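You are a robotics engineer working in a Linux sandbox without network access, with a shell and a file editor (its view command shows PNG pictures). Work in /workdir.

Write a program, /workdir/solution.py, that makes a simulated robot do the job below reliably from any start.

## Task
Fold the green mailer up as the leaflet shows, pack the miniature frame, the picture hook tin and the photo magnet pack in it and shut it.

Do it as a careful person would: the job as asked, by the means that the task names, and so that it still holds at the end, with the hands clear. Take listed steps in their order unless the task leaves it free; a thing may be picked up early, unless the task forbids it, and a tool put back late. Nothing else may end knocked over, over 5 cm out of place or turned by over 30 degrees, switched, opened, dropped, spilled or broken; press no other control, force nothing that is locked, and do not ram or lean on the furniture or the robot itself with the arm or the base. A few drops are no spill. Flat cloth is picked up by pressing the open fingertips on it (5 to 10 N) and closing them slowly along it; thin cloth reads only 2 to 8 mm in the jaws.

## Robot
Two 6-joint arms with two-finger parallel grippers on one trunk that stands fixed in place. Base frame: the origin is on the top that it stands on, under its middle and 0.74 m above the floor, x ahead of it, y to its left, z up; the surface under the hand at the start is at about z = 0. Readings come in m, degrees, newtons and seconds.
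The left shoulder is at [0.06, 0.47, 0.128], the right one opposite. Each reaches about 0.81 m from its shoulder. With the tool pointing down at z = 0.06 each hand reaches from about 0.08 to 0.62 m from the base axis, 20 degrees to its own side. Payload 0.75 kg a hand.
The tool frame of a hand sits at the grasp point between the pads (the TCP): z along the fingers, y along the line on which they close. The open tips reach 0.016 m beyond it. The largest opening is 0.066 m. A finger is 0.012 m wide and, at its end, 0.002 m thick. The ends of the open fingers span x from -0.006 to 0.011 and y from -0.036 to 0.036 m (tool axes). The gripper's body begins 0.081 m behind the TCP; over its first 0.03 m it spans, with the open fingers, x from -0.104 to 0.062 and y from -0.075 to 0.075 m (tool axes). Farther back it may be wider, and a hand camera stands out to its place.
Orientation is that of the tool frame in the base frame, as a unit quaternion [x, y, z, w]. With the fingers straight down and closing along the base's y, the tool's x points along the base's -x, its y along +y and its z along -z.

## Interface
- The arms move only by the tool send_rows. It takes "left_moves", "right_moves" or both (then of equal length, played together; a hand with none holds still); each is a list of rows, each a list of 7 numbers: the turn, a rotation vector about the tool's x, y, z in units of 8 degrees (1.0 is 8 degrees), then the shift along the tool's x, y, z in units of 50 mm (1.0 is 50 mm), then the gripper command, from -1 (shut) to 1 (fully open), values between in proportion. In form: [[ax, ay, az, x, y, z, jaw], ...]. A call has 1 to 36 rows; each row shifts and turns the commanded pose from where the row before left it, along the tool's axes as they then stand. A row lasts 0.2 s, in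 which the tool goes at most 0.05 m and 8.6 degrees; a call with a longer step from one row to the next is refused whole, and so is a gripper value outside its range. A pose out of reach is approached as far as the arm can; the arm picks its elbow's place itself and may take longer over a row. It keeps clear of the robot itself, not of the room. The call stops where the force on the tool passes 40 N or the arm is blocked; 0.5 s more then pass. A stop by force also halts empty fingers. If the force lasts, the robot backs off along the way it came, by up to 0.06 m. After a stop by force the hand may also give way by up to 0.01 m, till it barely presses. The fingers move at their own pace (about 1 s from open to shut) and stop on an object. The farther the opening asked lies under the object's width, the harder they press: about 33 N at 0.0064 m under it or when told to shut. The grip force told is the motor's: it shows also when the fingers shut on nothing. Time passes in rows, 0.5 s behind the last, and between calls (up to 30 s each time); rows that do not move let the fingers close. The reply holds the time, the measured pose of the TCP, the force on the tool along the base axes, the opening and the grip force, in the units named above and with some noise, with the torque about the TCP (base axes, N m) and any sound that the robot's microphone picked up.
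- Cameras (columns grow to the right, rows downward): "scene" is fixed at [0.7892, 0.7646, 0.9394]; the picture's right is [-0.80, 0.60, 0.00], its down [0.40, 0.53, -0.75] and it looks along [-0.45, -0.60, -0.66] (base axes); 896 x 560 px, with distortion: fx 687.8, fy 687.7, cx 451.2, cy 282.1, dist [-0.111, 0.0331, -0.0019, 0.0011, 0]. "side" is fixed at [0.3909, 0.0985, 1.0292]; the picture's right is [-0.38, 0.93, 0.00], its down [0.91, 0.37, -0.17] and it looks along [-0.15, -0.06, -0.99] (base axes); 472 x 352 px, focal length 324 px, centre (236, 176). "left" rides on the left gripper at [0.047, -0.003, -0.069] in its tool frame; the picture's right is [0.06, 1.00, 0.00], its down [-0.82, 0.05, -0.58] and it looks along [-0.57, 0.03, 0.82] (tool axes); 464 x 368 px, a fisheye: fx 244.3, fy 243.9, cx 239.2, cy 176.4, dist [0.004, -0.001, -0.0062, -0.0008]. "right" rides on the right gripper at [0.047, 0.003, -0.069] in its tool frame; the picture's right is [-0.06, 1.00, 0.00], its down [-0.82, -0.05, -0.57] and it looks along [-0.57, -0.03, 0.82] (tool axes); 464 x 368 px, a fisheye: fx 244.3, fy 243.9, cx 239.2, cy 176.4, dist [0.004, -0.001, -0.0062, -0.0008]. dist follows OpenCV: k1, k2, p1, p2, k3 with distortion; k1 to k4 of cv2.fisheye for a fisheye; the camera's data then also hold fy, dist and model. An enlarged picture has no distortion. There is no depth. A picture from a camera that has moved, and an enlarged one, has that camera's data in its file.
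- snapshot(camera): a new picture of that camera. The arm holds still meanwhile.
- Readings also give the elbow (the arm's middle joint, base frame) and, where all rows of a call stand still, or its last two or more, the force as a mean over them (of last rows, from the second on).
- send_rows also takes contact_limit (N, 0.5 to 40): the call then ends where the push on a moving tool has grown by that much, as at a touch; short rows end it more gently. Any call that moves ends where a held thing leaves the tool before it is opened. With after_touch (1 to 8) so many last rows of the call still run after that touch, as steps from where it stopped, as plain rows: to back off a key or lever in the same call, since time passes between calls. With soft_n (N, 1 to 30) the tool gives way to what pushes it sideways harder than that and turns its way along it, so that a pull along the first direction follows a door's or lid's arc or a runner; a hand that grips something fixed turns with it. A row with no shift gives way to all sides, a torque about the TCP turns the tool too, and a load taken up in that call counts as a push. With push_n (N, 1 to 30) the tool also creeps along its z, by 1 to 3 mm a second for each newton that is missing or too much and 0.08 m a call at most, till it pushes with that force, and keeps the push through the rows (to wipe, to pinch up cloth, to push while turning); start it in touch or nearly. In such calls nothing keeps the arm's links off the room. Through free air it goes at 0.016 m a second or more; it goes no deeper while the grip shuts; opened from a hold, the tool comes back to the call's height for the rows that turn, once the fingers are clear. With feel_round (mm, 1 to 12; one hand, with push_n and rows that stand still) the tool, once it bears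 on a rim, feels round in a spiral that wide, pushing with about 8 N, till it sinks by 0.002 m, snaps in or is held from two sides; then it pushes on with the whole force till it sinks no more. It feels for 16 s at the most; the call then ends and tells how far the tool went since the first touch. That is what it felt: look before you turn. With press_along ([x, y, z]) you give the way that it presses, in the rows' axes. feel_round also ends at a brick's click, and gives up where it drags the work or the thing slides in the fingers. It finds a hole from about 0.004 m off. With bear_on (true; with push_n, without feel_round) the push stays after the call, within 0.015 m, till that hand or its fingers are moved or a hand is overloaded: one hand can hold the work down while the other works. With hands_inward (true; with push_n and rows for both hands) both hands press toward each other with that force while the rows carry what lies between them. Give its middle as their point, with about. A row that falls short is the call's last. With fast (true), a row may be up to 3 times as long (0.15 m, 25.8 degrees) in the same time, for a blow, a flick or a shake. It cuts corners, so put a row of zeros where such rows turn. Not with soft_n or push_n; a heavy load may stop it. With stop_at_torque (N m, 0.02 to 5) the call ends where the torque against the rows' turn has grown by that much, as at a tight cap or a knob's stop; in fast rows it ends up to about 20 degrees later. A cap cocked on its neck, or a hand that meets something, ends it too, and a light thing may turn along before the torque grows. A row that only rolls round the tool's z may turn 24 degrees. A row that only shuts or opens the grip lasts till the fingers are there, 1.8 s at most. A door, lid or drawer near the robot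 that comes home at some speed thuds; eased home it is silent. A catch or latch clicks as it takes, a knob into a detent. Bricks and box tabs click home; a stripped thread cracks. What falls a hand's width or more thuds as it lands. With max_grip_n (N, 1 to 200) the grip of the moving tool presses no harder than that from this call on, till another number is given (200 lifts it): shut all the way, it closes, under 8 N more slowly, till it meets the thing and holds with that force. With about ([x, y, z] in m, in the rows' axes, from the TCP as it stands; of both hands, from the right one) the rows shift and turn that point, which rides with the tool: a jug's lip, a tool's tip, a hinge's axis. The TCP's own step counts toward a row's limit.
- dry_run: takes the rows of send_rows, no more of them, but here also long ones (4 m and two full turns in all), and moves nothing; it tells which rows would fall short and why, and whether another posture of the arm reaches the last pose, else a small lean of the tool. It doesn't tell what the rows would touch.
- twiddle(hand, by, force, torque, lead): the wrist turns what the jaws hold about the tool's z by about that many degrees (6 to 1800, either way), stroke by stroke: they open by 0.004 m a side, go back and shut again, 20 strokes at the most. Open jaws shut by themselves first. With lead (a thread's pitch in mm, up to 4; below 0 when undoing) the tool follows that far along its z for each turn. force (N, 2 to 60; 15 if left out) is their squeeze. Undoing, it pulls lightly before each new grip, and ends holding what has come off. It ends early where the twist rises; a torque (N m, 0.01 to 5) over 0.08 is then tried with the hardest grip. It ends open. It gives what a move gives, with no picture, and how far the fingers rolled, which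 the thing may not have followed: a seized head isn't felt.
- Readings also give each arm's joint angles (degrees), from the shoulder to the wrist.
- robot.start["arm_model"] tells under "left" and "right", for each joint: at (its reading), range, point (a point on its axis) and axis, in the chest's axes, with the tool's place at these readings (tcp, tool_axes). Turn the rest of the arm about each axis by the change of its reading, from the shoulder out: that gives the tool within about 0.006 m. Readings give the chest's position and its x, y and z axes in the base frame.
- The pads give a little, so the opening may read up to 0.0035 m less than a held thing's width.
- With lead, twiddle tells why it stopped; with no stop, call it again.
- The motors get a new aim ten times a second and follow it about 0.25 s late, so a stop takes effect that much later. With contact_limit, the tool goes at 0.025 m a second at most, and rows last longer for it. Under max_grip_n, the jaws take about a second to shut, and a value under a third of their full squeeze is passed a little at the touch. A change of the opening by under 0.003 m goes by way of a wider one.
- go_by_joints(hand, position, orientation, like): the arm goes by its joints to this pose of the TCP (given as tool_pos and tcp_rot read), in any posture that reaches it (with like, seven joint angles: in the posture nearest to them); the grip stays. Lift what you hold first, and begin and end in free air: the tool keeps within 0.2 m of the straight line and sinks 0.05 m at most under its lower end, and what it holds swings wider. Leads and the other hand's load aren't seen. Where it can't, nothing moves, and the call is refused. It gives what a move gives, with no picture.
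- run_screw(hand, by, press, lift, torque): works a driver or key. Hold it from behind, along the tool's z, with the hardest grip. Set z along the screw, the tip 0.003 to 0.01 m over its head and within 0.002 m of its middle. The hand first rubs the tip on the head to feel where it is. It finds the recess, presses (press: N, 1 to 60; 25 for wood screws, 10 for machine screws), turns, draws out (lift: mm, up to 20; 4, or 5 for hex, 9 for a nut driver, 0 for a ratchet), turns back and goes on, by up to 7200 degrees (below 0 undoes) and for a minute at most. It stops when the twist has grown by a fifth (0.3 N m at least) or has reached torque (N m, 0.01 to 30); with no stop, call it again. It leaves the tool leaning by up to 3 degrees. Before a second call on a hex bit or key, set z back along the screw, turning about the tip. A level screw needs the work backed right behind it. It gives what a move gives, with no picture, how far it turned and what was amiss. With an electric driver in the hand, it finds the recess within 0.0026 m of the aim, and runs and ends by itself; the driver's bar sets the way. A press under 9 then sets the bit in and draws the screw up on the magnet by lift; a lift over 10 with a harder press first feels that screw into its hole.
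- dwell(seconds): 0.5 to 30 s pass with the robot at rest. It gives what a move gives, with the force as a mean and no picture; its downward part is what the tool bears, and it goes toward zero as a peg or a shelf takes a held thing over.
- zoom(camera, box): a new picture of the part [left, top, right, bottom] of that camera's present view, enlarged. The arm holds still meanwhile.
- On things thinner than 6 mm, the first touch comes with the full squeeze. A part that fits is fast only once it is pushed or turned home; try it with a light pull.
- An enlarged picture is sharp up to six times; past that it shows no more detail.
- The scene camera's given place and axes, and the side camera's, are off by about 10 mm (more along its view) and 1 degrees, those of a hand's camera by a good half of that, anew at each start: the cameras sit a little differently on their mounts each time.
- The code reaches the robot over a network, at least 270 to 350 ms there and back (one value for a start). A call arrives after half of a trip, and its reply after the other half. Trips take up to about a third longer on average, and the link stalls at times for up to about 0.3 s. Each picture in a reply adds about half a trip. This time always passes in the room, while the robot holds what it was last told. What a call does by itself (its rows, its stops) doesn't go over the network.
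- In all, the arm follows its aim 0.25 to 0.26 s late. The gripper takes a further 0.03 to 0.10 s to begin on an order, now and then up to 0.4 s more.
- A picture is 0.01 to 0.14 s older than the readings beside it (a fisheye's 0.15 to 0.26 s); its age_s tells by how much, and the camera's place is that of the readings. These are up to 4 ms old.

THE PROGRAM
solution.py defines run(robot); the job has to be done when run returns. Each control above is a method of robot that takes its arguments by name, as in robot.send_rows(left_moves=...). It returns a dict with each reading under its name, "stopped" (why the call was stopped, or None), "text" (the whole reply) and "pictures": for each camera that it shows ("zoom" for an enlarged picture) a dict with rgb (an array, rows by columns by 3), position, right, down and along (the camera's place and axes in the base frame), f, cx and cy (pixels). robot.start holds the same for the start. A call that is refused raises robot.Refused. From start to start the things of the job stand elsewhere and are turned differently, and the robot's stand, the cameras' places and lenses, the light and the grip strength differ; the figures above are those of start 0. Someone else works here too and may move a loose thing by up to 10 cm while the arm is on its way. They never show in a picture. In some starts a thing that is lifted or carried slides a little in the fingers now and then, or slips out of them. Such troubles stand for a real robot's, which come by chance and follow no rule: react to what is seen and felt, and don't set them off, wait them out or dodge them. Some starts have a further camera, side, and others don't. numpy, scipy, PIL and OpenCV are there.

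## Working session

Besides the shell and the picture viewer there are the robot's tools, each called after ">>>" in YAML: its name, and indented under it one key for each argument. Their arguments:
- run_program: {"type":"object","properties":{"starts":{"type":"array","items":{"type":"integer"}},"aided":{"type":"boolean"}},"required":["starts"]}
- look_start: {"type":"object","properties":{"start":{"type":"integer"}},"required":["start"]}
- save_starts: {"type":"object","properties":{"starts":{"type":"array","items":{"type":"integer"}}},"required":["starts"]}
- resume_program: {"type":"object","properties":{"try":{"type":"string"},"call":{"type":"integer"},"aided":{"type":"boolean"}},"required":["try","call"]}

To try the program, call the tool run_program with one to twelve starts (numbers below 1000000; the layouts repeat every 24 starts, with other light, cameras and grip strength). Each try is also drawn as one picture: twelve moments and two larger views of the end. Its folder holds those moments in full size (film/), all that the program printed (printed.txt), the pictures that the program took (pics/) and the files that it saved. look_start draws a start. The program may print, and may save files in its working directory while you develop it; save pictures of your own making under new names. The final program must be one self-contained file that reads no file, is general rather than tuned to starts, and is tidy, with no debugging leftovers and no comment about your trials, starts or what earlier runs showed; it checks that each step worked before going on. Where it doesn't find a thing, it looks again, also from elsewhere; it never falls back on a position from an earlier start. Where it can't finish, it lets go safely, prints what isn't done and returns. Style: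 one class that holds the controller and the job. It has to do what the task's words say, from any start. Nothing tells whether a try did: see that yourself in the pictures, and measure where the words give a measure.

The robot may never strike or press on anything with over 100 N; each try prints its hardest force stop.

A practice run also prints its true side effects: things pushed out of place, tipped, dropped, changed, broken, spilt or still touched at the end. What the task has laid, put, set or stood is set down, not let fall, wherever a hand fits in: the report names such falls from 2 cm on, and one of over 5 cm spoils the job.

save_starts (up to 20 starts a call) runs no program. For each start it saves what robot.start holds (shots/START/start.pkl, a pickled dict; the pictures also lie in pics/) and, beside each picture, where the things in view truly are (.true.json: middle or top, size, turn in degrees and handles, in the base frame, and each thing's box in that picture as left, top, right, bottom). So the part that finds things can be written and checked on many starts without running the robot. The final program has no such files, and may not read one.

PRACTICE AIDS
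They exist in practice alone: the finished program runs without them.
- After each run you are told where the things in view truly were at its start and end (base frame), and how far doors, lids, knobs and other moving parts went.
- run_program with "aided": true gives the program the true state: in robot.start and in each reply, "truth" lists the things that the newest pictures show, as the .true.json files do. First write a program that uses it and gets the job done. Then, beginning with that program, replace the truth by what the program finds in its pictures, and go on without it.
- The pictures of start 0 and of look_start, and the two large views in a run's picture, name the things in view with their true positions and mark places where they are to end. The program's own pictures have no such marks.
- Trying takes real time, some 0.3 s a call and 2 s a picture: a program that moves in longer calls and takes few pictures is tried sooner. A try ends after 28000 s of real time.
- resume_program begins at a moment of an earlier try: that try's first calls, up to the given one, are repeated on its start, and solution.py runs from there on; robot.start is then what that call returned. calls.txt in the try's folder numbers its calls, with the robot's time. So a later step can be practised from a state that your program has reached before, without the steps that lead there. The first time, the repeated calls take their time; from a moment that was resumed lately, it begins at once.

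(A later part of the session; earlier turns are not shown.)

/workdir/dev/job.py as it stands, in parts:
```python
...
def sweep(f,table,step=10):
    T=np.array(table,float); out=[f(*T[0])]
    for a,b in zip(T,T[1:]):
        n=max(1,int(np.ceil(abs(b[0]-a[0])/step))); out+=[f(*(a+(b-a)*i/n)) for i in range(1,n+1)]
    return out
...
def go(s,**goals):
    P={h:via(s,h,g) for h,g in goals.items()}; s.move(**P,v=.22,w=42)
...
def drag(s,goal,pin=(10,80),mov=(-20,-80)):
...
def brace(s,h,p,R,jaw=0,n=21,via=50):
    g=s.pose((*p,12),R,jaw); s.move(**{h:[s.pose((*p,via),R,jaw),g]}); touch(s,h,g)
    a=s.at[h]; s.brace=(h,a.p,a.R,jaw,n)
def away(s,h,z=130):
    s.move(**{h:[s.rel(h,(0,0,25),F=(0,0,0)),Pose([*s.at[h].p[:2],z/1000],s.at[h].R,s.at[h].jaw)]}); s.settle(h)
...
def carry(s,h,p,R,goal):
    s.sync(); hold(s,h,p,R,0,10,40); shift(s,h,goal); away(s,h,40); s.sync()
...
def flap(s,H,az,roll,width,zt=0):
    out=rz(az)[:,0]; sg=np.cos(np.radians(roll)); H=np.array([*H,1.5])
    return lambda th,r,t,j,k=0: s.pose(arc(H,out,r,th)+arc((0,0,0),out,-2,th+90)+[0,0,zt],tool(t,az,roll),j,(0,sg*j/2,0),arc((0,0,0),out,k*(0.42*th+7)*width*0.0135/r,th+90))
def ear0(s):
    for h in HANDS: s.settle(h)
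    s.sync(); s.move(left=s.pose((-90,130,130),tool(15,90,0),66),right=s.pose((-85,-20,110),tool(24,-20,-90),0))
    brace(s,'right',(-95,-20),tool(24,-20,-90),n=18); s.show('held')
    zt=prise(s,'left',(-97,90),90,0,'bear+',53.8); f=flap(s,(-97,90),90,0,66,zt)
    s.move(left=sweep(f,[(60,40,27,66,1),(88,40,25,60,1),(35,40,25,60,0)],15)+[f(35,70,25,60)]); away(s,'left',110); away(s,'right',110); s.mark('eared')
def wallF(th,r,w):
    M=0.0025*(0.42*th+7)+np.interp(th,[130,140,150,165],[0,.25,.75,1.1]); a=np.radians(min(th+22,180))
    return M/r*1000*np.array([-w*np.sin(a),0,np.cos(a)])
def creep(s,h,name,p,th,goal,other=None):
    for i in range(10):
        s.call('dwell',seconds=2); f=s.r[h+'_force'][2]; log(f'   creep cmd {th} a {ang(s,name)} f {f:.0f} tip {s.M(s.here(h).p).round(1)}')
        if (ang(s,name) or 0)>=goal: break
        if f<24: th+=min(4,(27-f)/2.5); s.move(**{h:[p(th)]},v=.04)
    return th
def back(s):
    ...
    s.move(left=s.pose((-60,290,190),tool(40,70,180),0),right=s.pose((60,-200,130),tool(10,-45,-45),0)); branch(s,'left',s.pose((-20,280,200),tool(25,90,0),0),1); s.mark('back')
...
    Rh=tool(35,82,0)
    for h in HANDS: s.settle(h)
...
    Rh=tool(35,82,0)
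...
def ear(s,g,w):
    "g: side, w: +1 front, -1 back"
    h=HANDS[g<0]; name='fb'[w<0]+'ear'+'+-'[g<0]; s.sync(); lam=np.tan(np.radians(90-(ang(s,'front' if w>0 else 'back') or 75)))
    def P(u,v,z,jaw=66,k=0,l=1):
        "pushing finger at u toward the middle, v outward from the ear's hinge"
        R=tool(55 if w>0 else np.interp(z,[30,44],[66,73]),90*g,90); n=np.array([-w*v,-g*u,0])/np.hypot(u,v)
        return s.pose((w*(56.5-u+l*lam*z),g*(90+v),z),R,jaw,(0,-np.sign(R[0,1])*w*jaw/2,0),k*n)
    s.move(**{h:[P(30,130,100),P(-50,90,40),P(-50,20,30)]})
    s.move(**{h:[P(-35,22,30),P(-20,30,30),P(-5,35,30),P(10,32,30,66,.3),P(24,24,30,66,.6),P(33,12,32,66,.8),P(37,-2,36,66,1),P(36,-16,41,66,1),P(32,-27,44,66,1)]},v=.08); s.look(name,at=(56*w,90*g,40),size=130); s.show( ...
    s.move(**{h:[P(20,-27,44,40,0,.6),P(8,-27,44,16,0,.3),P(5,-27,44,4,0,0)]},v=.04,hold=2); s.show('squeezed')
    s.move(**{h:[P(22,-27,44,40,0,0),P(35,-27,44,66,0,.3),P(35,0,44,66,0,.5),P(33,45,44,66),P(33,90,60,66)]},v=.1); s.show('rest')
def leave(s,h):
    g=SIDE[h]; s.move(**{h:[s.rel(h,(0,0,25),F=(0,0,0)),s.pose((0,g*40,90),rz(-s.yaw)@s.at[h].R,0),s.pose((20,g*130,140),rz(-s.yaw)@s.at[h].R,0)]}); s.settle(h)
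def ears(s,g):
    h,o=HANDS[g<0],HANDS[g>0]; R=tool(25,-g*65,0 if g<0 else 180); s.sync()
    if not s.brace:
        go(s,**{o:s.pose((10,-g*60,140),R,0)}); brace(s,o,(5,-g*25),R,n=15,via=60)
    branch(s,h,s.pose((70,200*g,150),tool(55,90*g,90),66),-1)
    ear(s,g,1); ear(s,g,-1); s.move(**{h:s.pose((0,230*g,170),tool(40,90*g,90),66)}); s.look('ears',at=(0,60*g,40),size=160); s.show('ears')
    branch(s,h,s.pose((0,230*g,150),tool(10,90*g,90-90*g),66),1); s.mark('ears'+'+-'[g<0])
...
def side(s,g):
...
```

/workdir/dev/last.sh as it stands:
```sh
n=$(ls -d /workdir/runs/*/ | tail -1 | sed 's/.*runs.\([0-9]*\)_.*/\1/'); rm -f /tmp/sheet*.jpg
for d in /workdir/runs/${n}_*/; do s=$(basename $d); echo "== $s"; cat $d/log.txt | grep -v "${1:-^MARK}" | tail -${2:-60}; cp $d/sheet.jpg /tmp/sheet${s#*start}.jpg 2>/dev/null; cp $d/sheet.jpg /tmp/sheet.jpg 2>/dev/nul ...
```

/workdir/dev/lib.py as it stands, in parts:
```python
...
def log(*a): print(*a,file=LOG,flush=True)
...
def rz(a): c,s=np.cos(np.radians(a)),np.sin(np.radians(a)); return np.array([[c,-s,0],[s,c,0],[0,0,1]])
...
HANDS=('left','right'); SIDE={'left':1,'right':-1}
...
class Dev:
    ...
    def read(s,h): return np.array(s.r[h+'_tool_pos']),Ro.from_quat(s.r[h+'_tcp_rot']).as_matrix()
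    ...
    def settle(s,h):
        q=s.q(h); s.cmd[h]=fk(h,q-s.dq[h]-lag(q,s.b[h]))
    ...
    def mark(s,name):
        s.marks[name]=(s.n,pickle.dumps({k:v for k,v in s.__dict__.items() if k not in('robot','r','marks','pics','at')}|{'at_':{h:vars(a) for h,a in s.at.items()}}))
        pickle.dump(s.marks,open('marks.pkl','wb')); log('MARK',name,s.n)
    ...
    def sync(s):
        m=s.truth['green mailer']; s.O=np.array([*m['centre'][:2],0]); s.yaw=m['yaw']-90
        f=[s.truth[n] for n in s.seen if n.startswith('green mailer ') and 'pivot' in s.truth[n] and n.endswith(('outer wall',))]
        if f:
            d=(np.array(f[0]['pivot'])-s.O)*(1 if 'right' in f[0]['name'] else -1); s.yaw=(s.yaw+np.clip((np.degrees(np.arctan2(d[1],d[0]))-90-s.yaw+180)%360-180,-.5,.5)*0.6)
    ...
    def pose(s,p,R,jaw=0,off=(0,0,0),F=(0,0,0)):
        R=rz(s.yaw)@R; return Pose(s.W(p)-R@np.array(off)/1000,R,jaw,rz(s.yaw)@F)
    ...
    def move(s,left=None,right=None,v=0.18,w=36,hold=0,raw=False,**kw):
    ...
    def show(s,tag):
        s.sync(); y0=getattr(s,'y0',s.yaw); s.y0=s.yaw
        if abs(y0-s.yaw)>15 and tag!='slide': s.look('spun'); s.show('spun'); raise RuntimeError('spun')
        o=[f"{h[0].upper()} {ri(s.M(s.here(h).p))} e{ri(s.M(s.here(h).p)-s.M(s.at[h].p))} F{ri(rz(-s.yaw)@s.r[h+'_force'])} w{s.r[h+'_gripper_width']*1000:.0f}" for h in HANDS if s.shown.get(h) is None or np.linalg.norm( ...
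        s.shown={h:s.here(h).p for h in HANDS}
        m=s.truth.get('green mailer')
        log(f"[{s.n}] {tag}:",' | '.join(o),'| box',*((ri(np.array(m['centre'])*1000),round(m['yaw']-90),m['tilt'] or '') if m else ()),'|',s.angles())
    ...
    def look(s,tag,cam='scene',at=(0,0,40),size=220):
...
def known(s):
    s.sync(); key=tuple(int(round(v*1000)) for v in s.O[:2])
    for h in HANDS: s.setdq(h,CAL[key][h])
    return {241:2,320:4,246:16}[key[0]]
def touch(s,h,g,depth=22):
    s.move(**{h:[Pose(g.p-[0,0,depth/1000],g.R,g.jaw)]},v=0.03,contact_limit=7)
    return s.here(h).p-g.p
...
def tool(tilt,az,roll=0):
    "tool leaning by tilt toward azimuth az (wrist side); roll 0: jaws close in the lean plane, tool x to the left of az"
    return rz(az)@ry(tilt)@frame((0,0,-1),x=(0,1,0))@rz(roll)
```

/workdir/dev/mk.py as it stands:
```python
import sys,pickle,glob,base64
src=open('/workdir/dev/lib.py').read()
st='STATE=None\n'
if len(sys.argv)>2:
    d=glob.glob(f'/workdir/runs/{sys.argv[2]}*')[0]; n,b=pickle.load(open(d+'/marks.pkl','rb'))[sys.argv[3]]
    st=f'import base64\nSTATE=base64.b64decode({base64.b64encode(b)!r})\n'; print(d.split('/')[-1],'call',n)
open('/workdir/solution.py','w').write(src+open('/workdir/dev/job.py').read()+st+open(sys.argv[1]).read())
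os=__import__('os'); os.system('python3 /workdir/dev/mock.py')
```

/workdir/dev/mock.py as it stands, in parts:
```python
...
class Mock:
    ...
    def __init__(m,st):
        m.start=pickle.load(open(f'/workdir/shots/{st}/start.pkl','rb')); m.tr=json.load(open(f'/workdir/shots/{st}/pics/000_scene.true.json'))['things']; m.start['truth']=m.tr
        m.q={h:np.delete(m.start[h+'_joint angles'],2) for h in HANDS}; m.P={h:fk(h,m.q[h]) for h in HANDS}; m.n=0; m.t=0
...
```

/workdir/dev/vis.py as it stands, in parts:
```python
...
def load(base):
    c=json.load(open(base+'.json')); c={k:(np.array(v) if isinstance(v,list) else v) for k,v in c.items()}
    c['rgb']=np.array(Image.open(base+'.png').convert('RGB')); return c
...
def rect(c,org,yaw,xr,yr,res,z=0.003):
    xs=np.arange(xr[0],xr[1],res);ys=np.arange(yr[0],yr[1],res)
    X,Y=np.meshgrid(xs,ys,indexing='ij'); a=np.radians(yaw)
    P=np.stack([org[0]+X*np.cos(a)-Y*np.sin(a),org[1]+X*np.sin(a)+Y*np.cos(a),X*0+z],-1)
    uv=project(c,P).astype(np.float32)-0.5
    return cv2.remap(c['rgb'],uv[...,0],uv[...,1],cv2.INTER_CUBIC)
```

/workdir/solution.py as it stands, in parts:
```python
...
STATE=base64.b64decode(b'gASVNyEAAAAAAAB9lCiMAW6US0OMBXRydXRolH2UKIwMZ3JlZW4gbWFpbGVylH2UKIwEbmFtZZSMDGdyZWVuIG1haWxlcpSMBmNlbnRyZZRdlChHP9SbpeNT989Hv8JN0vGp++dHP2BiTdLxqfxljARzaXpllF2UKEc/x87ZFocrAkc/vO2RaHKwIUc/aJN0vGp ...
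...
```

```bash
cd /workdir
python3 - <<'E'
s=open('dev/job.py').read()
a=s.index('def front(s'); b=s.index('def ear(s')
s=s[:a]+'''def front0(s):
    Rh=tool(35,82,0)
    for h in HANDS: s.settle(h)
    s.sync(); go(s,left=s.pose((-15,20,110),Rh,0),right=s.pose((135,-45,110),tool(10,0,0),66))
    brace(s,'left',(-15,3),Rh,n=17,via=30); s.show('held')
    g=s.pose((132,-45,9),tool(8,0,0),66,(0,33,0)); s.move(right=g); z=touch(s,'right',g)[2]*1000+9; log('   table',round(z,1)); s.move(right=s.pose((140,-45,20),tool(8,0,0),66,(0,33,0)))
    zt=(scoop if z<-6 else prise)(s,'right',(56.5,-45),0,0,'front',71); f=flap(s,(56.5,-45),0,0,183,zt)
    s.move(right=sweep(f,[(70,56,25,60,1),(98,56,25,50,1),(40,56,25,50,0)],15)+[f(40,85,20,50)],v=.12); away(s,'right',110); away(s,'left',110); s.show('front0'); s.mark('front0')
def front(s,Y=30):
    Rh=tool(35,82,0)
    s.sync(); go(s,left=s.pose((-25,150,130),Rh,0),right=s.pose((130,Y-20,130),tool(15,0,0),60))
    brace(s,'left',(-28,120),Rh,n=17,via=40); s.show('held')
    def f(th,r,t,j,k): g=flap(s,(56.5,Y),0,0,183)(th,r,t,j); g.F=rz(s.yaw)@wallF(th,r,1)*k; return g
    T=[(30,58,18,60,0),(60,56,22,60,1),(90,56,24,50,1),(120,58,24,40,1),(135,58,24,36,1),(150,60,24,34,1),(158,60,24,34,1)]
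    s.move(right=[f(30,90,15,60,0)]+sweep(f,T[:4]),v=.1); s.show('120')
    s.move(right=sweep(f,T[3:]),v=.05); creep(s,'right','front',lambda t:f(t,60,24,34,1),158,154); s.show('dwelt')
    s.move(right=sweep(f,[T[-1],(140,56,24,36,.2),(85,55,24,50,0),(70,55,24,50,0),(70,90,15,50,0)],15)); away(s,'right',130); s.look('free',at=(0,0,60),size=220); s.show('free'); away(s,'left'); s.mark('front')
'''+s[b:]
s=s.replace("    if s.brace and s.brace[0]==h: leave(s,h)\n","")
open('dev/job.py','w').write(s)
E
cat > dev/e14.py <<'E'
def run(robot):
    s=Dev(robot,STATE)
    front0(s); back(s); front(s); ears(s,1); side(s,1)
E
python3 dev/mk.py dev/e14.py 049 eared
```

```text
2 left {'rmax-': -565} ['front0:142', 'brace:51'] [60,54,54,29,54,33]
3 left {'rmax-': -563} ['front0:142', 'brace:51', 'touch:-32'] [60,54,54,29,53,32]
27 right {'rmin': 164} ['back:130'] [59,3,121,-12,32,163]
51 right {'rmin': 179} ['back:135'] [27,-32,140,5,64,120]
56 right {'self': 54} ['front:148', 'go:19'] [36,44,38,10,109,133]
59 right {'self': 58} ['front:152'] [45,32,74,20,89,136]
81 right {'self': 65} ['front:154'] [42,33,63,12,92,136]
82 right {'self': 59} ['front:154', 'away:54'] [42,32,56,12,99,138]
88 left {'rmax-': -574} ['ears:173', 'ear:162'] [37,58,48,-122,-50,93]
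92 left {'table': 7} ['ears:173', 'ear:162'] [68,25,126,-40,-38,19]
93 left {'table': 7} ['ears:173', 'ear:163'] [62,33,110,-49,-43,26]
112 left {'rmax-': -580} ['side:189'] [62,55,38,1,87,57]
113 left {'rmax-': -575} ['side:190'] [62,53,40,1,86,56]
114 left {'rmax-': -575} ['side:191'] [54,26,64,6,84,48]
mock ok 115 calls 217 s
049_start2 call 67
```

```bash
cd /workdir; python3 - <<'E'
s=open('dev/job.py').read()
s=s.replace('''    s.sync(); go(s,left=s.pose((-25,150,130),Rh,0),right=s.pose((130,Y-20,130),tool(15,0,0),60))
    brace(s,'left',(-28,120),Rh,n=17,via=40); s.show('held')
''','''    s.sync(); go(s,left=s.pose((-25,150,130),Rh,0),right=s.pose((90,-60,150),tool(10,0,0),60))
    carry(s,'left',(-20,122),Rh,(0.265,-0.115)); s.move(right=s.pose((130,Y-10,110),tool(15,0,0),60))
    brace(s,'left',(-28,120),Rh,n=17,via=40); s.show('held')
''').replace("brace(s,'left',(-15,3),Rh","brace(s,'left',(-15,15),Rh")
open('dev/job.py','w').write(s)
E
python3 dev/mk.py dev/e14.py 049 eared
```

```text
27 right {'rmin': 164} ['back:130'] [59,3,121,-12,32,163]
51 right {'rmin': 179} ['back:135'] [27,-32,140,5,64,120]
63 right {'self': 60} ['front:149'] [43,38,54,12,98,138]
66 right {'self': 63} ['front:153'] [52,28,80,22,85,141]
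89 right {'self': 60} ['front:155', 'away:54'] [49,27,65,13,95,144]
99 left {'rmin': 177, 'table': 7} ['ears:174', 'ear:163'] [77,21,135,-25,-40,10]
100 left {'table': 7} ['ears:174', 'ear:164'] [68,28,122,-37,-45,17]
101 left {'table': 8} ['ears:174', 'ear:165'] [60,31,116,-47,-45,24]
mock ok 122 calls 228 s
049_start2 call 67
```

```bash
cd /workdir; python3 - <<'E'
s=open('dev/job.py').read()
s=s.replace("right=s.pose((90,-60,150),tool(10,0,0),60))","right=s.pose((70,-60,130),tool(24,0,0),60))").replace("s.pose((130,Y-10,110),tool(15,0,0),60)","s.pose((130,Y-10,110),tool(24,0,0),60)").replace("(70,90,15,50,0)],15)); away(s,'right',130)","(70,90,24,50,0)],15)); away(s,'right',120)").replace("T=[(30,58,18,60,0),(60,56,22,60,1)","T=[(30,58,24,60,0),(60,56,24,60,1)").replace("[f(30,90,15,60,0)]","[f(30,90,24,60,0)]")
open('dev/job.py','w').write(s)
E
python3 dev/mk.py dev/e14.py 049 eared
```

```text
27 right {'rmin': 164} ['back:130'] [59,3,121,-12,32,163]
51 right {'rmin': 179} ['back:135'] [27,-32,140,5,64,120]
56 right {'self': 64} ['front:148', 'go:19'] [32,26,71,15,101,127]
63 right {'self': 50} ['front:149'] [40,44,44,19,108,138]
66 right {'self': 54} ['front:153'] [52,28,80,22,85,141]
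88 right {'self': 60} ['front:155'] [46,35,63,19,96,140]
89 right {'self': 55} ['front:155', 'away:54'] [46,33,60,20,100,142]
91 right {'self': 63} ['ears:172', 'go:19'] [41,-4,114,26,64,11]
99 left {'rmin': 177, 'table': 7} ['ears:174', 'ear:163'] [77,21,135,-25,-40,10]
100 left {'table': 7} ['ears:174', 'ear:164'] [68,28,122,-37,-45,17]
101 left {'table': 8} ['ears:174', 'ear:165'] [60,31,116,-47,-45,24]
mock ok 122 calls 228 s
049_start2 call 67
```

>>> resume_program:
  try: "049_start2"
  call: 67
  aided: true

```text
start 2: the program crashed; ended at 204 s after 61 calls; force stops 6, the hardest at 40 N; side effects: gift mailer is still touched; picture: runs/058_start2/film.png
truly, at the start (base frame, m): green mailer middle [0.241, -0.077, 0.002], turned 94.0 degrees; miniature frame middle [0.311, 0.467, 0.013], turned -179.0 degrees; green mailer inside top [0.237, -0.077, 0.003], turned 94.0 degrees; picture hook tin middle [0.312, 0.382, 0.013], turned -179.0 degrees; photo magnet pack middle [0.313, 0.297, 0.013], turned -179.0 degrees; green mailer left inner wall middle [0.257, -0.282, 0.002], turned to 0.0 degrees (shut 90.0, open 0.0); gift tray middle [0.312, 0.382, 0.006], turned -179.0 degrees; green mailer left wall top middle [0.254, -0.244, 0.002], turned to 0.0 degrees (shut 90.0, open 0.0); green mailer left front ear middle [0.34, -0.185, 0.002], turned to -0.0 degrees (shut 90.0, open 0.0); green mailer left outer wall middle [0.251, -0.206, 0.002], turned to -0.0 degrees (shut 90.0, open 0.0); green mailer left back ear middle [0.159, -0.199, 0.002], turned to 0.0 degrees (shut 90.0, open 0.0)
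truly, at the end (base frame, m): green mailer middle [0.322, -0.141, 0.002], turned 81.0 degrees; miniature frame middle [0.311, 0.467, 0.013], turned -179.0 degrees; green mailer inside top [0.318, -0.14, 0.003], turned 81.0 degrees; picture hook tin middle [0.312, 0.382, 0.013], turned -179.0 degrees; photo magnet pack middle [0.313, 0.297, 0.013], turned -179.0 degrees; green mailer front wall middle [0.413, -0.155, 0.002], turned to 0.4 degrees (shut 90.0, open 0.0); green mailer back wall middle [0.231, -0.126, 0.002], turned to 0.0 degrees (shut 90.0, open 0.0); green mailer left front ear middle [0.393, -0.269, 0.002], turned to 0.1 degrees (shut 90.0, open 0.0); green mailer right outer wall middle [0.343, -0.013, 0.002], turned to 0.3 degrees (shut 90.0, open 0.0); green mailer right back ear middle [0.25, -0.019, 0.018], turned to 40.5 degrees (shut 90.0, open 0.0); green mailer right front ear middle [0.43, -0.041, 0.002], turned to 0.1 degrees (shut 90.0, open 0.0); green mailer right wall top middle [0.349, 0.025, 0.002], turned to -0.1 degrees (shut 90.0, open 0.0); green mailer left outer wall middle [0.302, -0.268, 0.002], turned to 0.1 degrees (shut 90.0, open 0.0); green mailer left back ear middle [0.214, -0.24, 0.002], turned to 0.1 degrees (shut 90.0, open 0.0); green mailer lid middle [0.142, -0.112, 0.002], turned to 0.0 degrees (shut 90.0, open 0.0); green mailer left wall top middle [0.296, -0.306, 0.002], turned to -0.1 degrees (shut 90.0, open 0.0)
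truly, parts that move: green mailer left inner wall turns from 90 (shut) to 0 (open) degrees: 0 at the start, 0 to 0 on the way, 0 at the end; green mailer left wall top turns from 90 (shut) to 0 (open) degrees: 0 at the start, -0.1 to 0 on the way, -0.1 at the end; green mailer left front ear turns from 90 (shut) to 0 (open) degrees: -0 at the start, -0 to 0.1 on the way, 0.1 at the end; green mailer left outer wall turns from 90 (shut) to 0 (open) degrees: -0 at the start, -0 to 0.2 on the way, 0.1 at the end; green mailer left back ear turns from 90 (shut) to 0 (open) degrees: 0 at the start, 0 to 0.1 on the way, 0.1 at the end; green mailer right back ear turns from 90 (shut) to 0 (open) degrees: 41.3 at the start, 40.5 to 41.3 on the way, 40.5 at the end; green mailer back wall turns from 90 (shut) to 0 (open) degrees: -0 at the start, -0 to 0.2 on the way, 0 at the end; green mailer right lid wing turns from 90 (shut) to 0 (open) degrees: 0.3 at the start, 0.3 to 0.3 on the way, 0.3 at the end
Traceback (most recent call last):
  File "solution.py", line 382, in run
    front0(s); back(s); front(s); ears(s,1); side(s,1)
    ~~~~~~^^^
  File "solution.py", line 329, in front0
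    zt=(scoop if z<-6 else prise)(s,'right',(56.5,-45),0,0,'front',71); f=flap(s,(56.5,-45),0,0,183,zt)
  File "solution.py", line 262, in prise
    raise RuntimeError('prise failed')
RuntimeError: prise failed
```

```bash
cd /workdir; bash dev/last.sh '^MARK' 80 | cut -c1-230
```

```text
== 058_start2
[70] held: L [-14,14,9] e[0,0,0] F[3,-3,1] w0 | R [134,-43,111] e[0,0,0] F[-2,-2,0] w66 | box [323,-146,2] -5  | bear+=41
   table -5.7
   t8 D6 a-0.0 x0 4.9 z -5.6 x -1.5 dz -1.7 f[13,2,3]
   t20 D6 a0.3 x0 6.2 z -6.5 x -3.9 dz -7.2 f[19,8,0]
  STOP stopped in row 3 (right hand): the force on the tool passed its limit at 40 N (the readings are from after the stop); the commanded pose is now the me
[82] prise: L [-15,15,9] e[0,0,0] F[-4,6,1] w0 | R [95,-40,4] e[0,0,0] F[6,4,2] w66 | box [322,-138,2] -6  | front=1 bear+=41
   t8 D6 a0.0 x0 3.0 z -5.9 x -1.6 dz -0.6 f[15,3,-2]
   t20 D6 a0.4 x0 4.7 z -7.2 x -3.7 dz -3.7 f[11,1,0]
  STOP stopped in row 4 (right hand): the force on the tool passed its limit at 40 N (the readings are from after the stop); the commanded pose is now the me
[91] prise: L [-14,16,10] e[0,0,0] F[-4,4,1] w0 | R [94,-43,12] e[0,0,0] F[4,2,2] w66 | box [324,-139,2] -7  | front=4 bear+=41
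   t8 D6 a0.0 x0 -0.2 z -6.0 x -1.5 dz -0.3 f[15,3,-2]
   t20 D6 a0.4 x0 2.9 z -7.8 x -1.3 dz -4.9 f[17,6,-1]
  STOP stopped in row 3 (right hand): the force on the tool passed its limit at 40 N (the readings are from after the stop); the commanded pose is now the me
[100] prise: R [96,-45,4] e[0,0,0] F[-2,-2,1] w66 | box [322,-140,2] -8  | bear+=41
   t8 D6 a0.0 x0 1.7 z -5.7 x -1.7 dz -0.3 f[14,2,-7]
   t20 D6 a0.1 x0 3.0 z -7.1 x -1.8 dz -3.8 f[17,5,2]
  STOP stopped in row 3 (right hand): the force on the tool passed its limit at 40 N (the readings are from after the stop); the commanded pose is now the me
[109] prise: R [95,-46,7] e[0,0,0] F[0,0,1] w66 | box [323,-140,2] -8  | bear+=40
   t8 D6 a0.0 x0 3.5 z -5.8 x -1.5 dz -0.6 f[19,6,0]
   t20 D6 a0.5 x0 4.0 z -7.4 x -0.6 dz -3.9 f[12,2,-3]
  STOP stopped in row 3 (right hand): the force on the tool passed its limit at 40 N (the readings are from after the stop); the commanded pose is now the me
[118] prise: R [97,-42,3] e[0,0,0] F[-2,-3,1] w66 | box [322,-141,2] -9  | bear+=40
   t8 D6 a0.0 x0 2.7 z -5.7 x -0.6 dz -0.7 f[17,4,6]
   t20 D6 a0.4 x0 3.9 z -8.3 x -0.3 dz -5.0 f[18,7,4]
  STOP stopped in row 3 (right hand): the force on the tool passed its limit at 40 N (the readings are from after the stop); the commanded pose is now the me
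[127] prise:  | box [322,-141,2] -9  | bear+=40
```

```bash
cd /workdir; cat dev/vis.py; cat dev/pnp.py; cat dev/kin.py
```

```text
import json,numpy as np,cv2
from PIL import Image
def load(base):
    c=json.load(open(base+'.json')); c={k:(np.array(v) if isinstance(v,list) else v) for k,v in c.items()}
    c['rgb']=np.array(Image.open(base+'.png').convert('RGB')); return c
def project(c,P):
    P=np.asarray(P,float); d=P-c['position']
    x=d@c['right'];y=d@c['down'];z=d@c['along']
    fy=c.get('fy',c['f']); m=c.get('model')
    if m=='fisheye':
        r=np.hypot(x,y)+1e-12; th=np.arctan2(r,z); k=c['dist']
        t=th*(1+k[0]*th**2+k[1]*th**4+k[2]*th**6+k[3]*th**8); a=x/r*t;b=y/r*t
    else:
        a=x/z;b=y/z
        if m=='radial':
            k1,k2,p1,p2,k3=c['dist']; r2=a*a+b*b; s=1+k1*r2+k2*r2**2+k3*r2**3
            a,b=a*s+2*p1*a*b+p2*(r2+2*a*a), b*s+p1*(r2+2*b*b)+2*p2*a*b
    return np.stack([c['f']*a+c['cx'],fy*b+c['cy']],-1)
def rect(c,org,yaw,xr,yr,res,z=0.003):
    xs=np.arange(xr[0],xr[1],res);ys=np.arange(yr[0],yr[1],res)
    X,Y=np.meshgrid(xs,ys,indexing='ij'); a=np.radians(yaw)
    P=np.stack([org[0]+X*np.cos(a)-Y*np.sin(a),org[1]+X*np.sin(a)+Y*np.cos(a),X*0+z],-1)
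    uv=project(c,P).astype(np.float32)-0.5
    return cv2.remap(c['rgb'],uv[...,0],uv[...,1],cv2.INTER_CUBIC)
import os,sys; os.chdir('/tmp'); sys.path.insert(0,'/workdir/dev')
exec(open('/workdir/dev/lib0.py').read())
from vis import project
from scipy.optimize import least_squares
from scipy.ndimage import map_coordinates
np.set_printoptions(precision=1,suppress=True,linewidth=200)
HALF=[(-300,0),(-300,58),(-298.5,65.5),(-294,72),(-287.5,76.5),(-280,78),(-236,78),(-236,83),(-229,83),(-206.3,145.5),(-175,145.5),(-155.6,129),(-143,116),(-136,105.5),(-130.5,92),(-127,91.6),(-124.4,92),(-122.5,119),(-108.5,143.8),(-63,143.8),(-59,140),(-57.5,140),(-57.5,166.5),(-54,166.5),(-51,242.5),
 (51,242.5),(54,166.5),(57.5,166.5),(57.5,140),(59,140),(63,143.8),(109.5,143.8),(123.5,119),(125.5,92),(127.5,91.6),(127.5,11),(121,9),(116.5,0)]
OUT=np.array(HALF+[(x,-y) for x,y in HALF[::-1][1:-1]])
SLOTS=[np.array([(x-12,y-2.5),(x+12,y-2.5),(x+12,y+2.5),(x-12,y+2.5)]) for x in(-29.5,29.5) for y in(-87.7,87.7)]
def samples(step=4):
    P=[];N=[]
    for poly in[OUT]+SLOTS:
        for a,b in zip(poly,np.roll(poly,-1,0)):
            L=np.linalg.norm(b-a)
            if L<6: continue
            t=(b-a)/L
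            for u in np.linspace(2.5,L-2.5,max(1,int(L/step))): P.append(a+t*u); N.append([-t[1],t[0]])
    P=np.array(P);N=np.array(N)
    return np.c_[P,np.full(len(P),2.9)]/1000,np.c_[N,np.zeros(len(P))]
SP,SN=samples()
def green(rgb):
    f=cv2.GaussianBlur(rgb.astype(np.float32),(0,0),0.7); return (f[...,1]-f[...,0])/(f[...,1]+f[...,0]+40),f.sum(-1)/3
def moved(c,x):
    R=Ro.from_rotvec(x[:3]).as_matrix(); d=dict(c); d['position']=c['position']+x[3:]
    for k in('right','down','along'): d[k]=R@c[k]
    return d
def fit(c,P,N,x0=np.zeros(6),ranges=(30,20,10,5,3,3)):
    g,lum=green(c['rgb']); x=x0.copy(); H,W=g.shape
    for rg in ranges:
        cc=moved(c,x); u=project(cc,P); n=project(cc,P+N*0.001)-u
        t=project(cc,P+np.cross(N,[0,0,1])*0.001)-u; t/=np.linalg.norm(t,axis=1)[:,None]; m=np.c_[-t[:,1],t[:,0]]; m*=np.sign((m*n).sum(1))[:,None]
        ok=(u[:,0]>3)&(u[:,0]<W-3)&(u[:,1]>3)&(u[:,1]<H-3)&((P-cc['position'])@cc['along']>0.02)
        s=np.arange(-rg-2,rg+2.1,0.5); q=u[:,None]+s[None,:,None]*m[:,None]-0.5
        G=map_coordinates(g,[q[...,1],q[...,0]],order=1,cval=np.nan); 
        D=np.nan_to_num(G[:,:-6]-G[:,6:])*(G[:,:-6]>0.06)*(G[:,6:]<-0.01)
        k=(D*(1-0.5*abs(s[3:-3])/rg)).argmax(1); i=np.arange(len(k)); ok&=D[i,k]>0.1
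        w=np.clip(G[:,:-1]-G[:,1:],0,None); sm=(s[1:]+s[:-1])/2; w=np.nan_to_num(w)*(abs(sm[None]-s[3:-3][k][:,None])<2.6); off=(w*sm).sum(1)/(w.sum(1)+1e-9)
        e=(u+off[:,None]*m)[ok]; mm_=m[ok]; Pk=P[ok]
        if ok.sum()<20: return None
        f=lambda x:np.r_[((project(moved(c,x),Pk)-e)*mm_).sum(1),x[:3]/0.08,x[3:]/0.02]
        r=least_squares(f,x,loss='cauchy',f_scale=max(rg/5,0.6),x_scale=[1,1,1,.2,.2,.2]); x=r.x
    res=f(x)[:-6]; cov=np.linalg.inv(r.jac.T@r.jac)*0.25
    return x,int((abs(res)<1).sum()),int(ok.sum()),np.sqrt(np.diag(cov)),Pk,res
if __name__=='__main__':
  OUTD=[]
  for st in(2,4,16):
    Z=pickle.load(open(f'/workdir/runs/011_start{st}/id.pkl','rb')); R=rz(Z['yaw']); P=SP@R.T+Z['O']; N=SN@R.T; ims=[]
    for d in Z['D']:
        if 'pic' not in d: continue
        c=d['pic']; best=None
        for k in range(5):
            x0=np.zeros(6)
            if k: x0[:3]=np.random.normal(size=3)*0.04
            r=fit(c,P,N,x0)
            if r and(best is None or r[1]>best[1]): best=r
        if best is None or best[1]<70: continue
        x=best[0]; p,Rt=d['m1']; tip=p+Rt[:,2]*0.015; dt=x[3:]+Ro.from_rotvec(x[:3]).apply(tip-c['position'])+c['position']-tip
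        OUTD.append(dict(st=st,h=d['h'],x=x,n=best[1],m=d['m1'],cpos=c['position'],F=d['F'],q=d['q'],m0=d['m0'],sd=best[3],Pk=(best[4]-Z['O'])@R,res=best[5]))
        if st==4 and d['j']==0: print(d['h'][0],np.round(ik(d['h'],p,Rt)).astype(int),best[1:3],'rot',np.degrees(x[:3]),'rotT',np.degrees(Rt.T@x[:3]),'tip',dt*1000,'tipT',Rt.T@dt*1000)
        im=c['rgb'][...,::-1].copy()
        for u in project(moved(c,x),P): 
            if abs(u).max()<1000: im[int(np.clip(u[1],0,367)),int(np.clip(u[0],0,463))]=(0,0,255)
        ims.append(im)
    cv2.imwrite(f'/tmp/p{st}.jpg',np.vstack([np.hstack(ims[i:i+12:4]) for i in(0,20)]))
  pickle.dump(OUTD,open('/workdir/dev/pnp.pkl','wb')); print(len(OUTD))
import os,sys; os.chdir('/tmp'); sys.path.insert(0,'/workdir/dev')
exec(open('/workdir/dev/lib0.py').read())
from scipy.optimize import least_squares
np.set_printoptions(precision=1,suppress=True,linewidth=200)
def ry(a): return Ro.from_euler('y',a,degrees=True).as_matrix()
def fk(h,q,full=False):
    sg=1 if h=='left' else -1; S=np.array([0.06,0.47*sg,0.128]); A=rz(-sg*q[0])
    E=S+A@ry(q[1]+11.3)@[0,0,0.3059]; F=A@ry(q[1]+q[2]); W=E+F@[0,0,0.3]; G=F@rz(-sg*q[3]); R=G@ry(q[4])@rz(-sg*q[5])
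    p=W+0.2*R[:,2]
    if full: return p,R,[(S,np.array([0,0,-sg])),(S,A[:,1]),(E,A[:,1]),(W,-sg*F[:,2]),(W,G[:,1]),(W,-sg*R[:,2])],E,W
    return p,R
def grav(h,q):
    p,R,ax,E,W=fk(h,q,True); S=ax[0][0]
    ms=[(1,S+0.65*(E-S),0.8),(2,E+0.6*(W-E),0.75),(5,W+0.08*R[:,2]-0.015*R[:,0],0.85)]
    return np.array([sum(np.cross(c-o,[0,0,-9.81*m])@a for k,c,m in ms if k>=j) for j,(o,a) in enumerate(ax)])
if __name__=='__main__':
  D=pickle.load(open('/workdir/dev/pnp.pkl','rb'))
  for st in(2,4,16):
   for h in('left','right'):
    d=[x for x in D if x['st']==st and x['h']==h and x['n']>100]
    for x in d: x['qq']=ik(h,*x['m']); x['g']=grav(h,x['qq']); x['dir']=np.sign(x['qq']-ik(h,*x['m0']))
    def res(v,mode):
        o=[]
        for x in d:
            p,R=x['m']; dq=v[:6]+(mode>0)*v[12:18]*x['g']+(mode>1)*v[18:24]*x['dir']; p2,R2=fk(h,x['qq']+dq)
            c=p2+R2@(R.T@(x['cpos']-p)+v[6:9]/1000); Rc=R2@Ro.from_rotvec(np.radians(v[9:12])).as_matrix()@R.T
            Y=rz(v[24]); c=Y@(c-[.27,-.06,0])+[.27,-.06,0]; Rc=Y@Rc
            o.append(np.r_[(c-x['cpos']-x['x'][3:])*1000,np.degrees((Ro.from_matrix(Rc)*Ro.from_rotvec(x['x'][:3]).inv()).as_rotvec())*4])
        return np.array(o)
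    for mode in(0,1,2):
        r=least_squares(lambda v:np.r_[res(v,mode).ravel(),v[:6]/3,v[6:9]/8,v[9:12]/0.7,v[12:24]/1.5,v[24]/0.3],np.zeros(25),loss='soft_l1'); v=r.x; e=res(v,mode)
        print(st,h[0],mode,len(d),'med',np.round(np.median(abs(e),0)*1.48,1),'dq',v[:6],'mount',v[6:12],*(('flex',np.round(v[13:18]*10)) if mode else ()),*(('bl',np.round(v[18:24]*10)) if mode>1 else ()))
```

```bash
cd /workdir/dev; cat > /tmp/te.py <<'E'
import sys; sys.path.insert(0,'/workdir/dev')
from vis import *
T=[]
for st in range(24):
    c=load(f'/workdir/shots/{st}/pics/000_scene')
    im=rect(c,(0,0),0,(-0.3,0.62),(-0.55,0.35),0.004,0)[...,::-1].copy()
    for x in(0,0.3,0.4,0.5): r=int((x+.3)/.004); im[r,:12]=(0,0,255); im[r,-12:]=(0,0,255)
    cv2.putText(im,str(st),(3,16),0,0.6,(0,0,255),2); T.append(im)
cv2.imwrite('/tmp/te.jpg',np.vstack([np.hstack(T[i:i+6]) for i in range(0,24,6)]))
E
python3 /tmp/te.py
```

```text
(no output)
```

View /tmp/te.jpg

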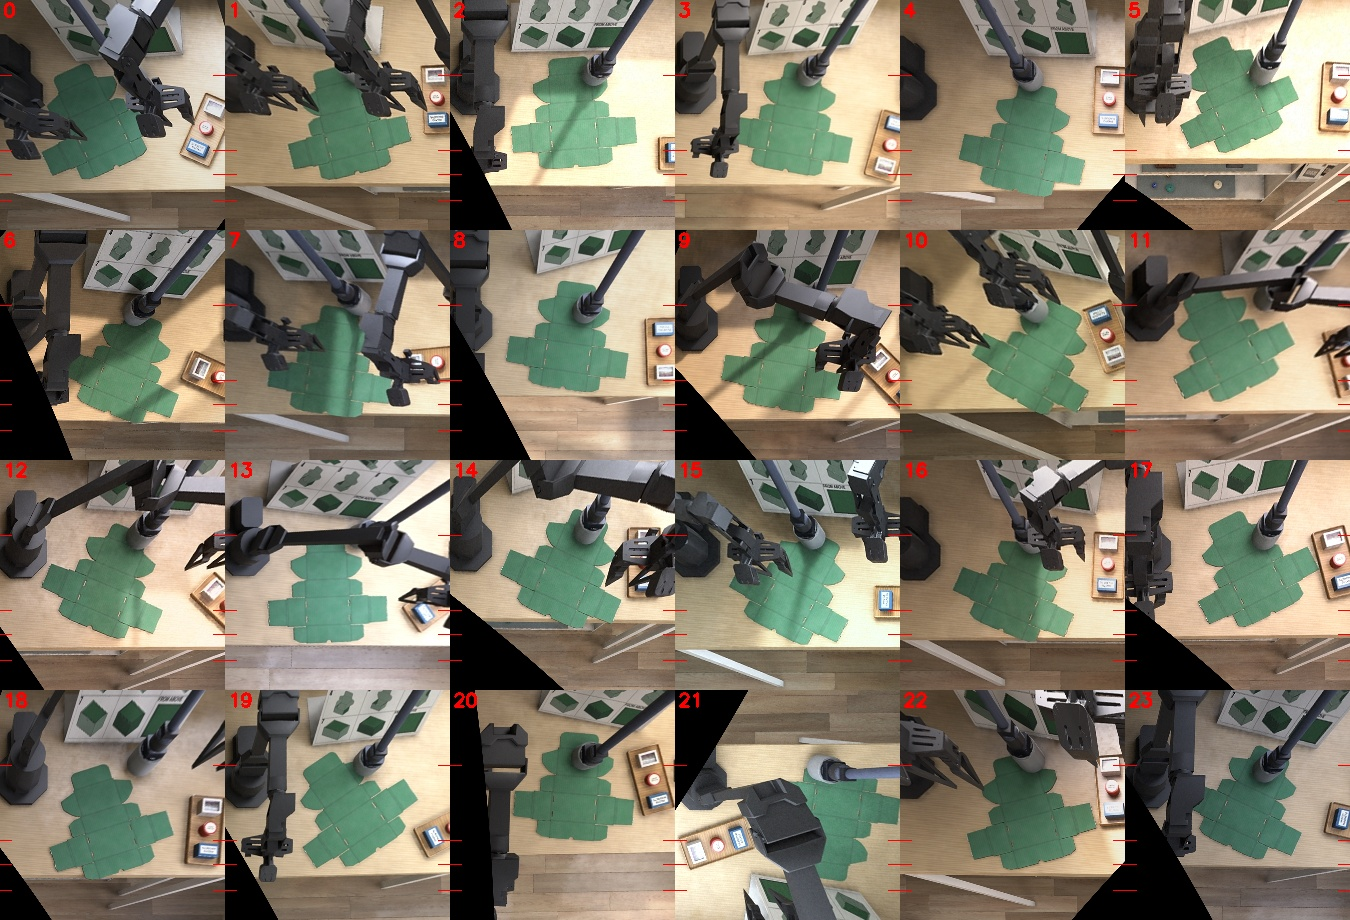

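```bash
cd /workdir
python3 - <<'E'
s=open('dev/job.py').read()
a=s.index('def front0(s'); b=s.index('def front(s')
s=s[:a]+'''def front0(s,over=False):
    Rh=tool(35,82,0)
    for h in HANDS: s.settle(h)
    s.sync(); go(s,left=s.pose((-15,20,110),Rh,0),right=s.pose((135,-45,110),tool(10,0,0),66))
    brace(s,'left',(-15,15),Rh,n=17,via=30); s.show('held')
    zt=(scoop if over else prise)(s,'right',(56.5,-45),0,0,'front',71); f=flap(s,(56.5,-45),0,0,183,zt)
    s.move(right=sweep(f,[(70,56,25,60,1),(98,56,25,50,1),(40,56,25,50,0)],15)+[f(40,85,20,50)],v=.12); away(s,'right',110); away(s,'left',110); s.show('front0'); s.mark('front0')
'''+s[b:]
s=s.replace('''    s.sync(); s.move(left=s.pose((-90,130,130),tool(15,90,0),66),right=s.pose((-85,-20,110),tool(24,-20,-90),0))
    brace(s,'right',(-95,-20),tool(24,-20,-90),n=18); s.show('held')''','''    s.sync(); go(s,left=s.pose((-60,160,130),tool(15,90,0),66),right=s.pose((-85,-20,130),tool(24,-20,-90),0))
    if abs(s.O[0]-0.305)>0.012: carry(s,'right',(-80,-20),tool(24,-20,-90),(0.305,-0.135))
    brace(s,'right',(-95,-20),tool(24,-20,-90),n=18); s.show('held')''')
s=s.replace("(70,90,24,50,0)],15))","(70,90,12,50,0)],15))").replace("s.pose((130,Y-10,110),tool(24,0,0),60)","s.pose((130,Y-10,100),tool(10,0,0),60)").replace("right=s.pose((70,-60,130),tool(24,0,0),60))","right=s.pose((70,-60,130),tool(10,0,0),60))").replace("T=[(30,58,24,60,0),(60,56,24,60,1)","T=[(30,58,15,60,0),(60,56,20,60,1)").replace("[f(30,90,24,60,0)]","[f(30,90,12,60,0)]")
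open('dev/job.py','w').write(s)
E
cat > dev/e15.py <<'E'
def run(robot):
    s=Dev(robot); e={2:.44,4:.47,16:.42}[known(s)]
    drag(s,(min(.295,e-.155),-0.135,0)); front0(s); ear0(s); back(s); front(s); ears(s,1); side(s,1)
E
python3 dev/mk.py dev/e15.py
```

```text
57 right {'rmin': 165} ['back:131'] [61,2,122,-9,31,158]
119 right {'self': 65} ['front:155', 'away:54'] [51,27,66,10,92,140]
129 left {'rmin': 174, 'table': 7, 'mast': 5} ['ears:174', 'ear:163'] [83,21,133,-11,-38,4]
130 left {'table': 7} ['ears:174', 'ear:164'] [72,28,122,-26,-43,12]
131 left {'table': 8} ['ears:174', 'ear:165'] [64,30,118,-36,-42,18]
mock ok 152 calls 283 s
```

```bash
cd /workdir; sed -i 's/(0.265,-0.115))/(0.277,-0.118))/' dev/job.py; python3 dev/mk.py dev/e15.py
```

```text
57 right {'rmin': 165} ['back:131'] [61,2,122,-9,31,158]
119 right {'self': 64} ['front:155', 'away:54'] [50,29,64,10,93,139]
129 left {'table': 7, 'mast': 14} ['ears:174', 'ear:163'] [80,22,132,-14,-38,6]
130 left {'table': 7} ['ears:174', 'ear:164'] [71,29,120,-28,-42,13]
131 left {'table': 8} ['ears:174', 'ear:165'] [63,31,116,-39,-42,20]
mock ok 152 calls 282 s
```

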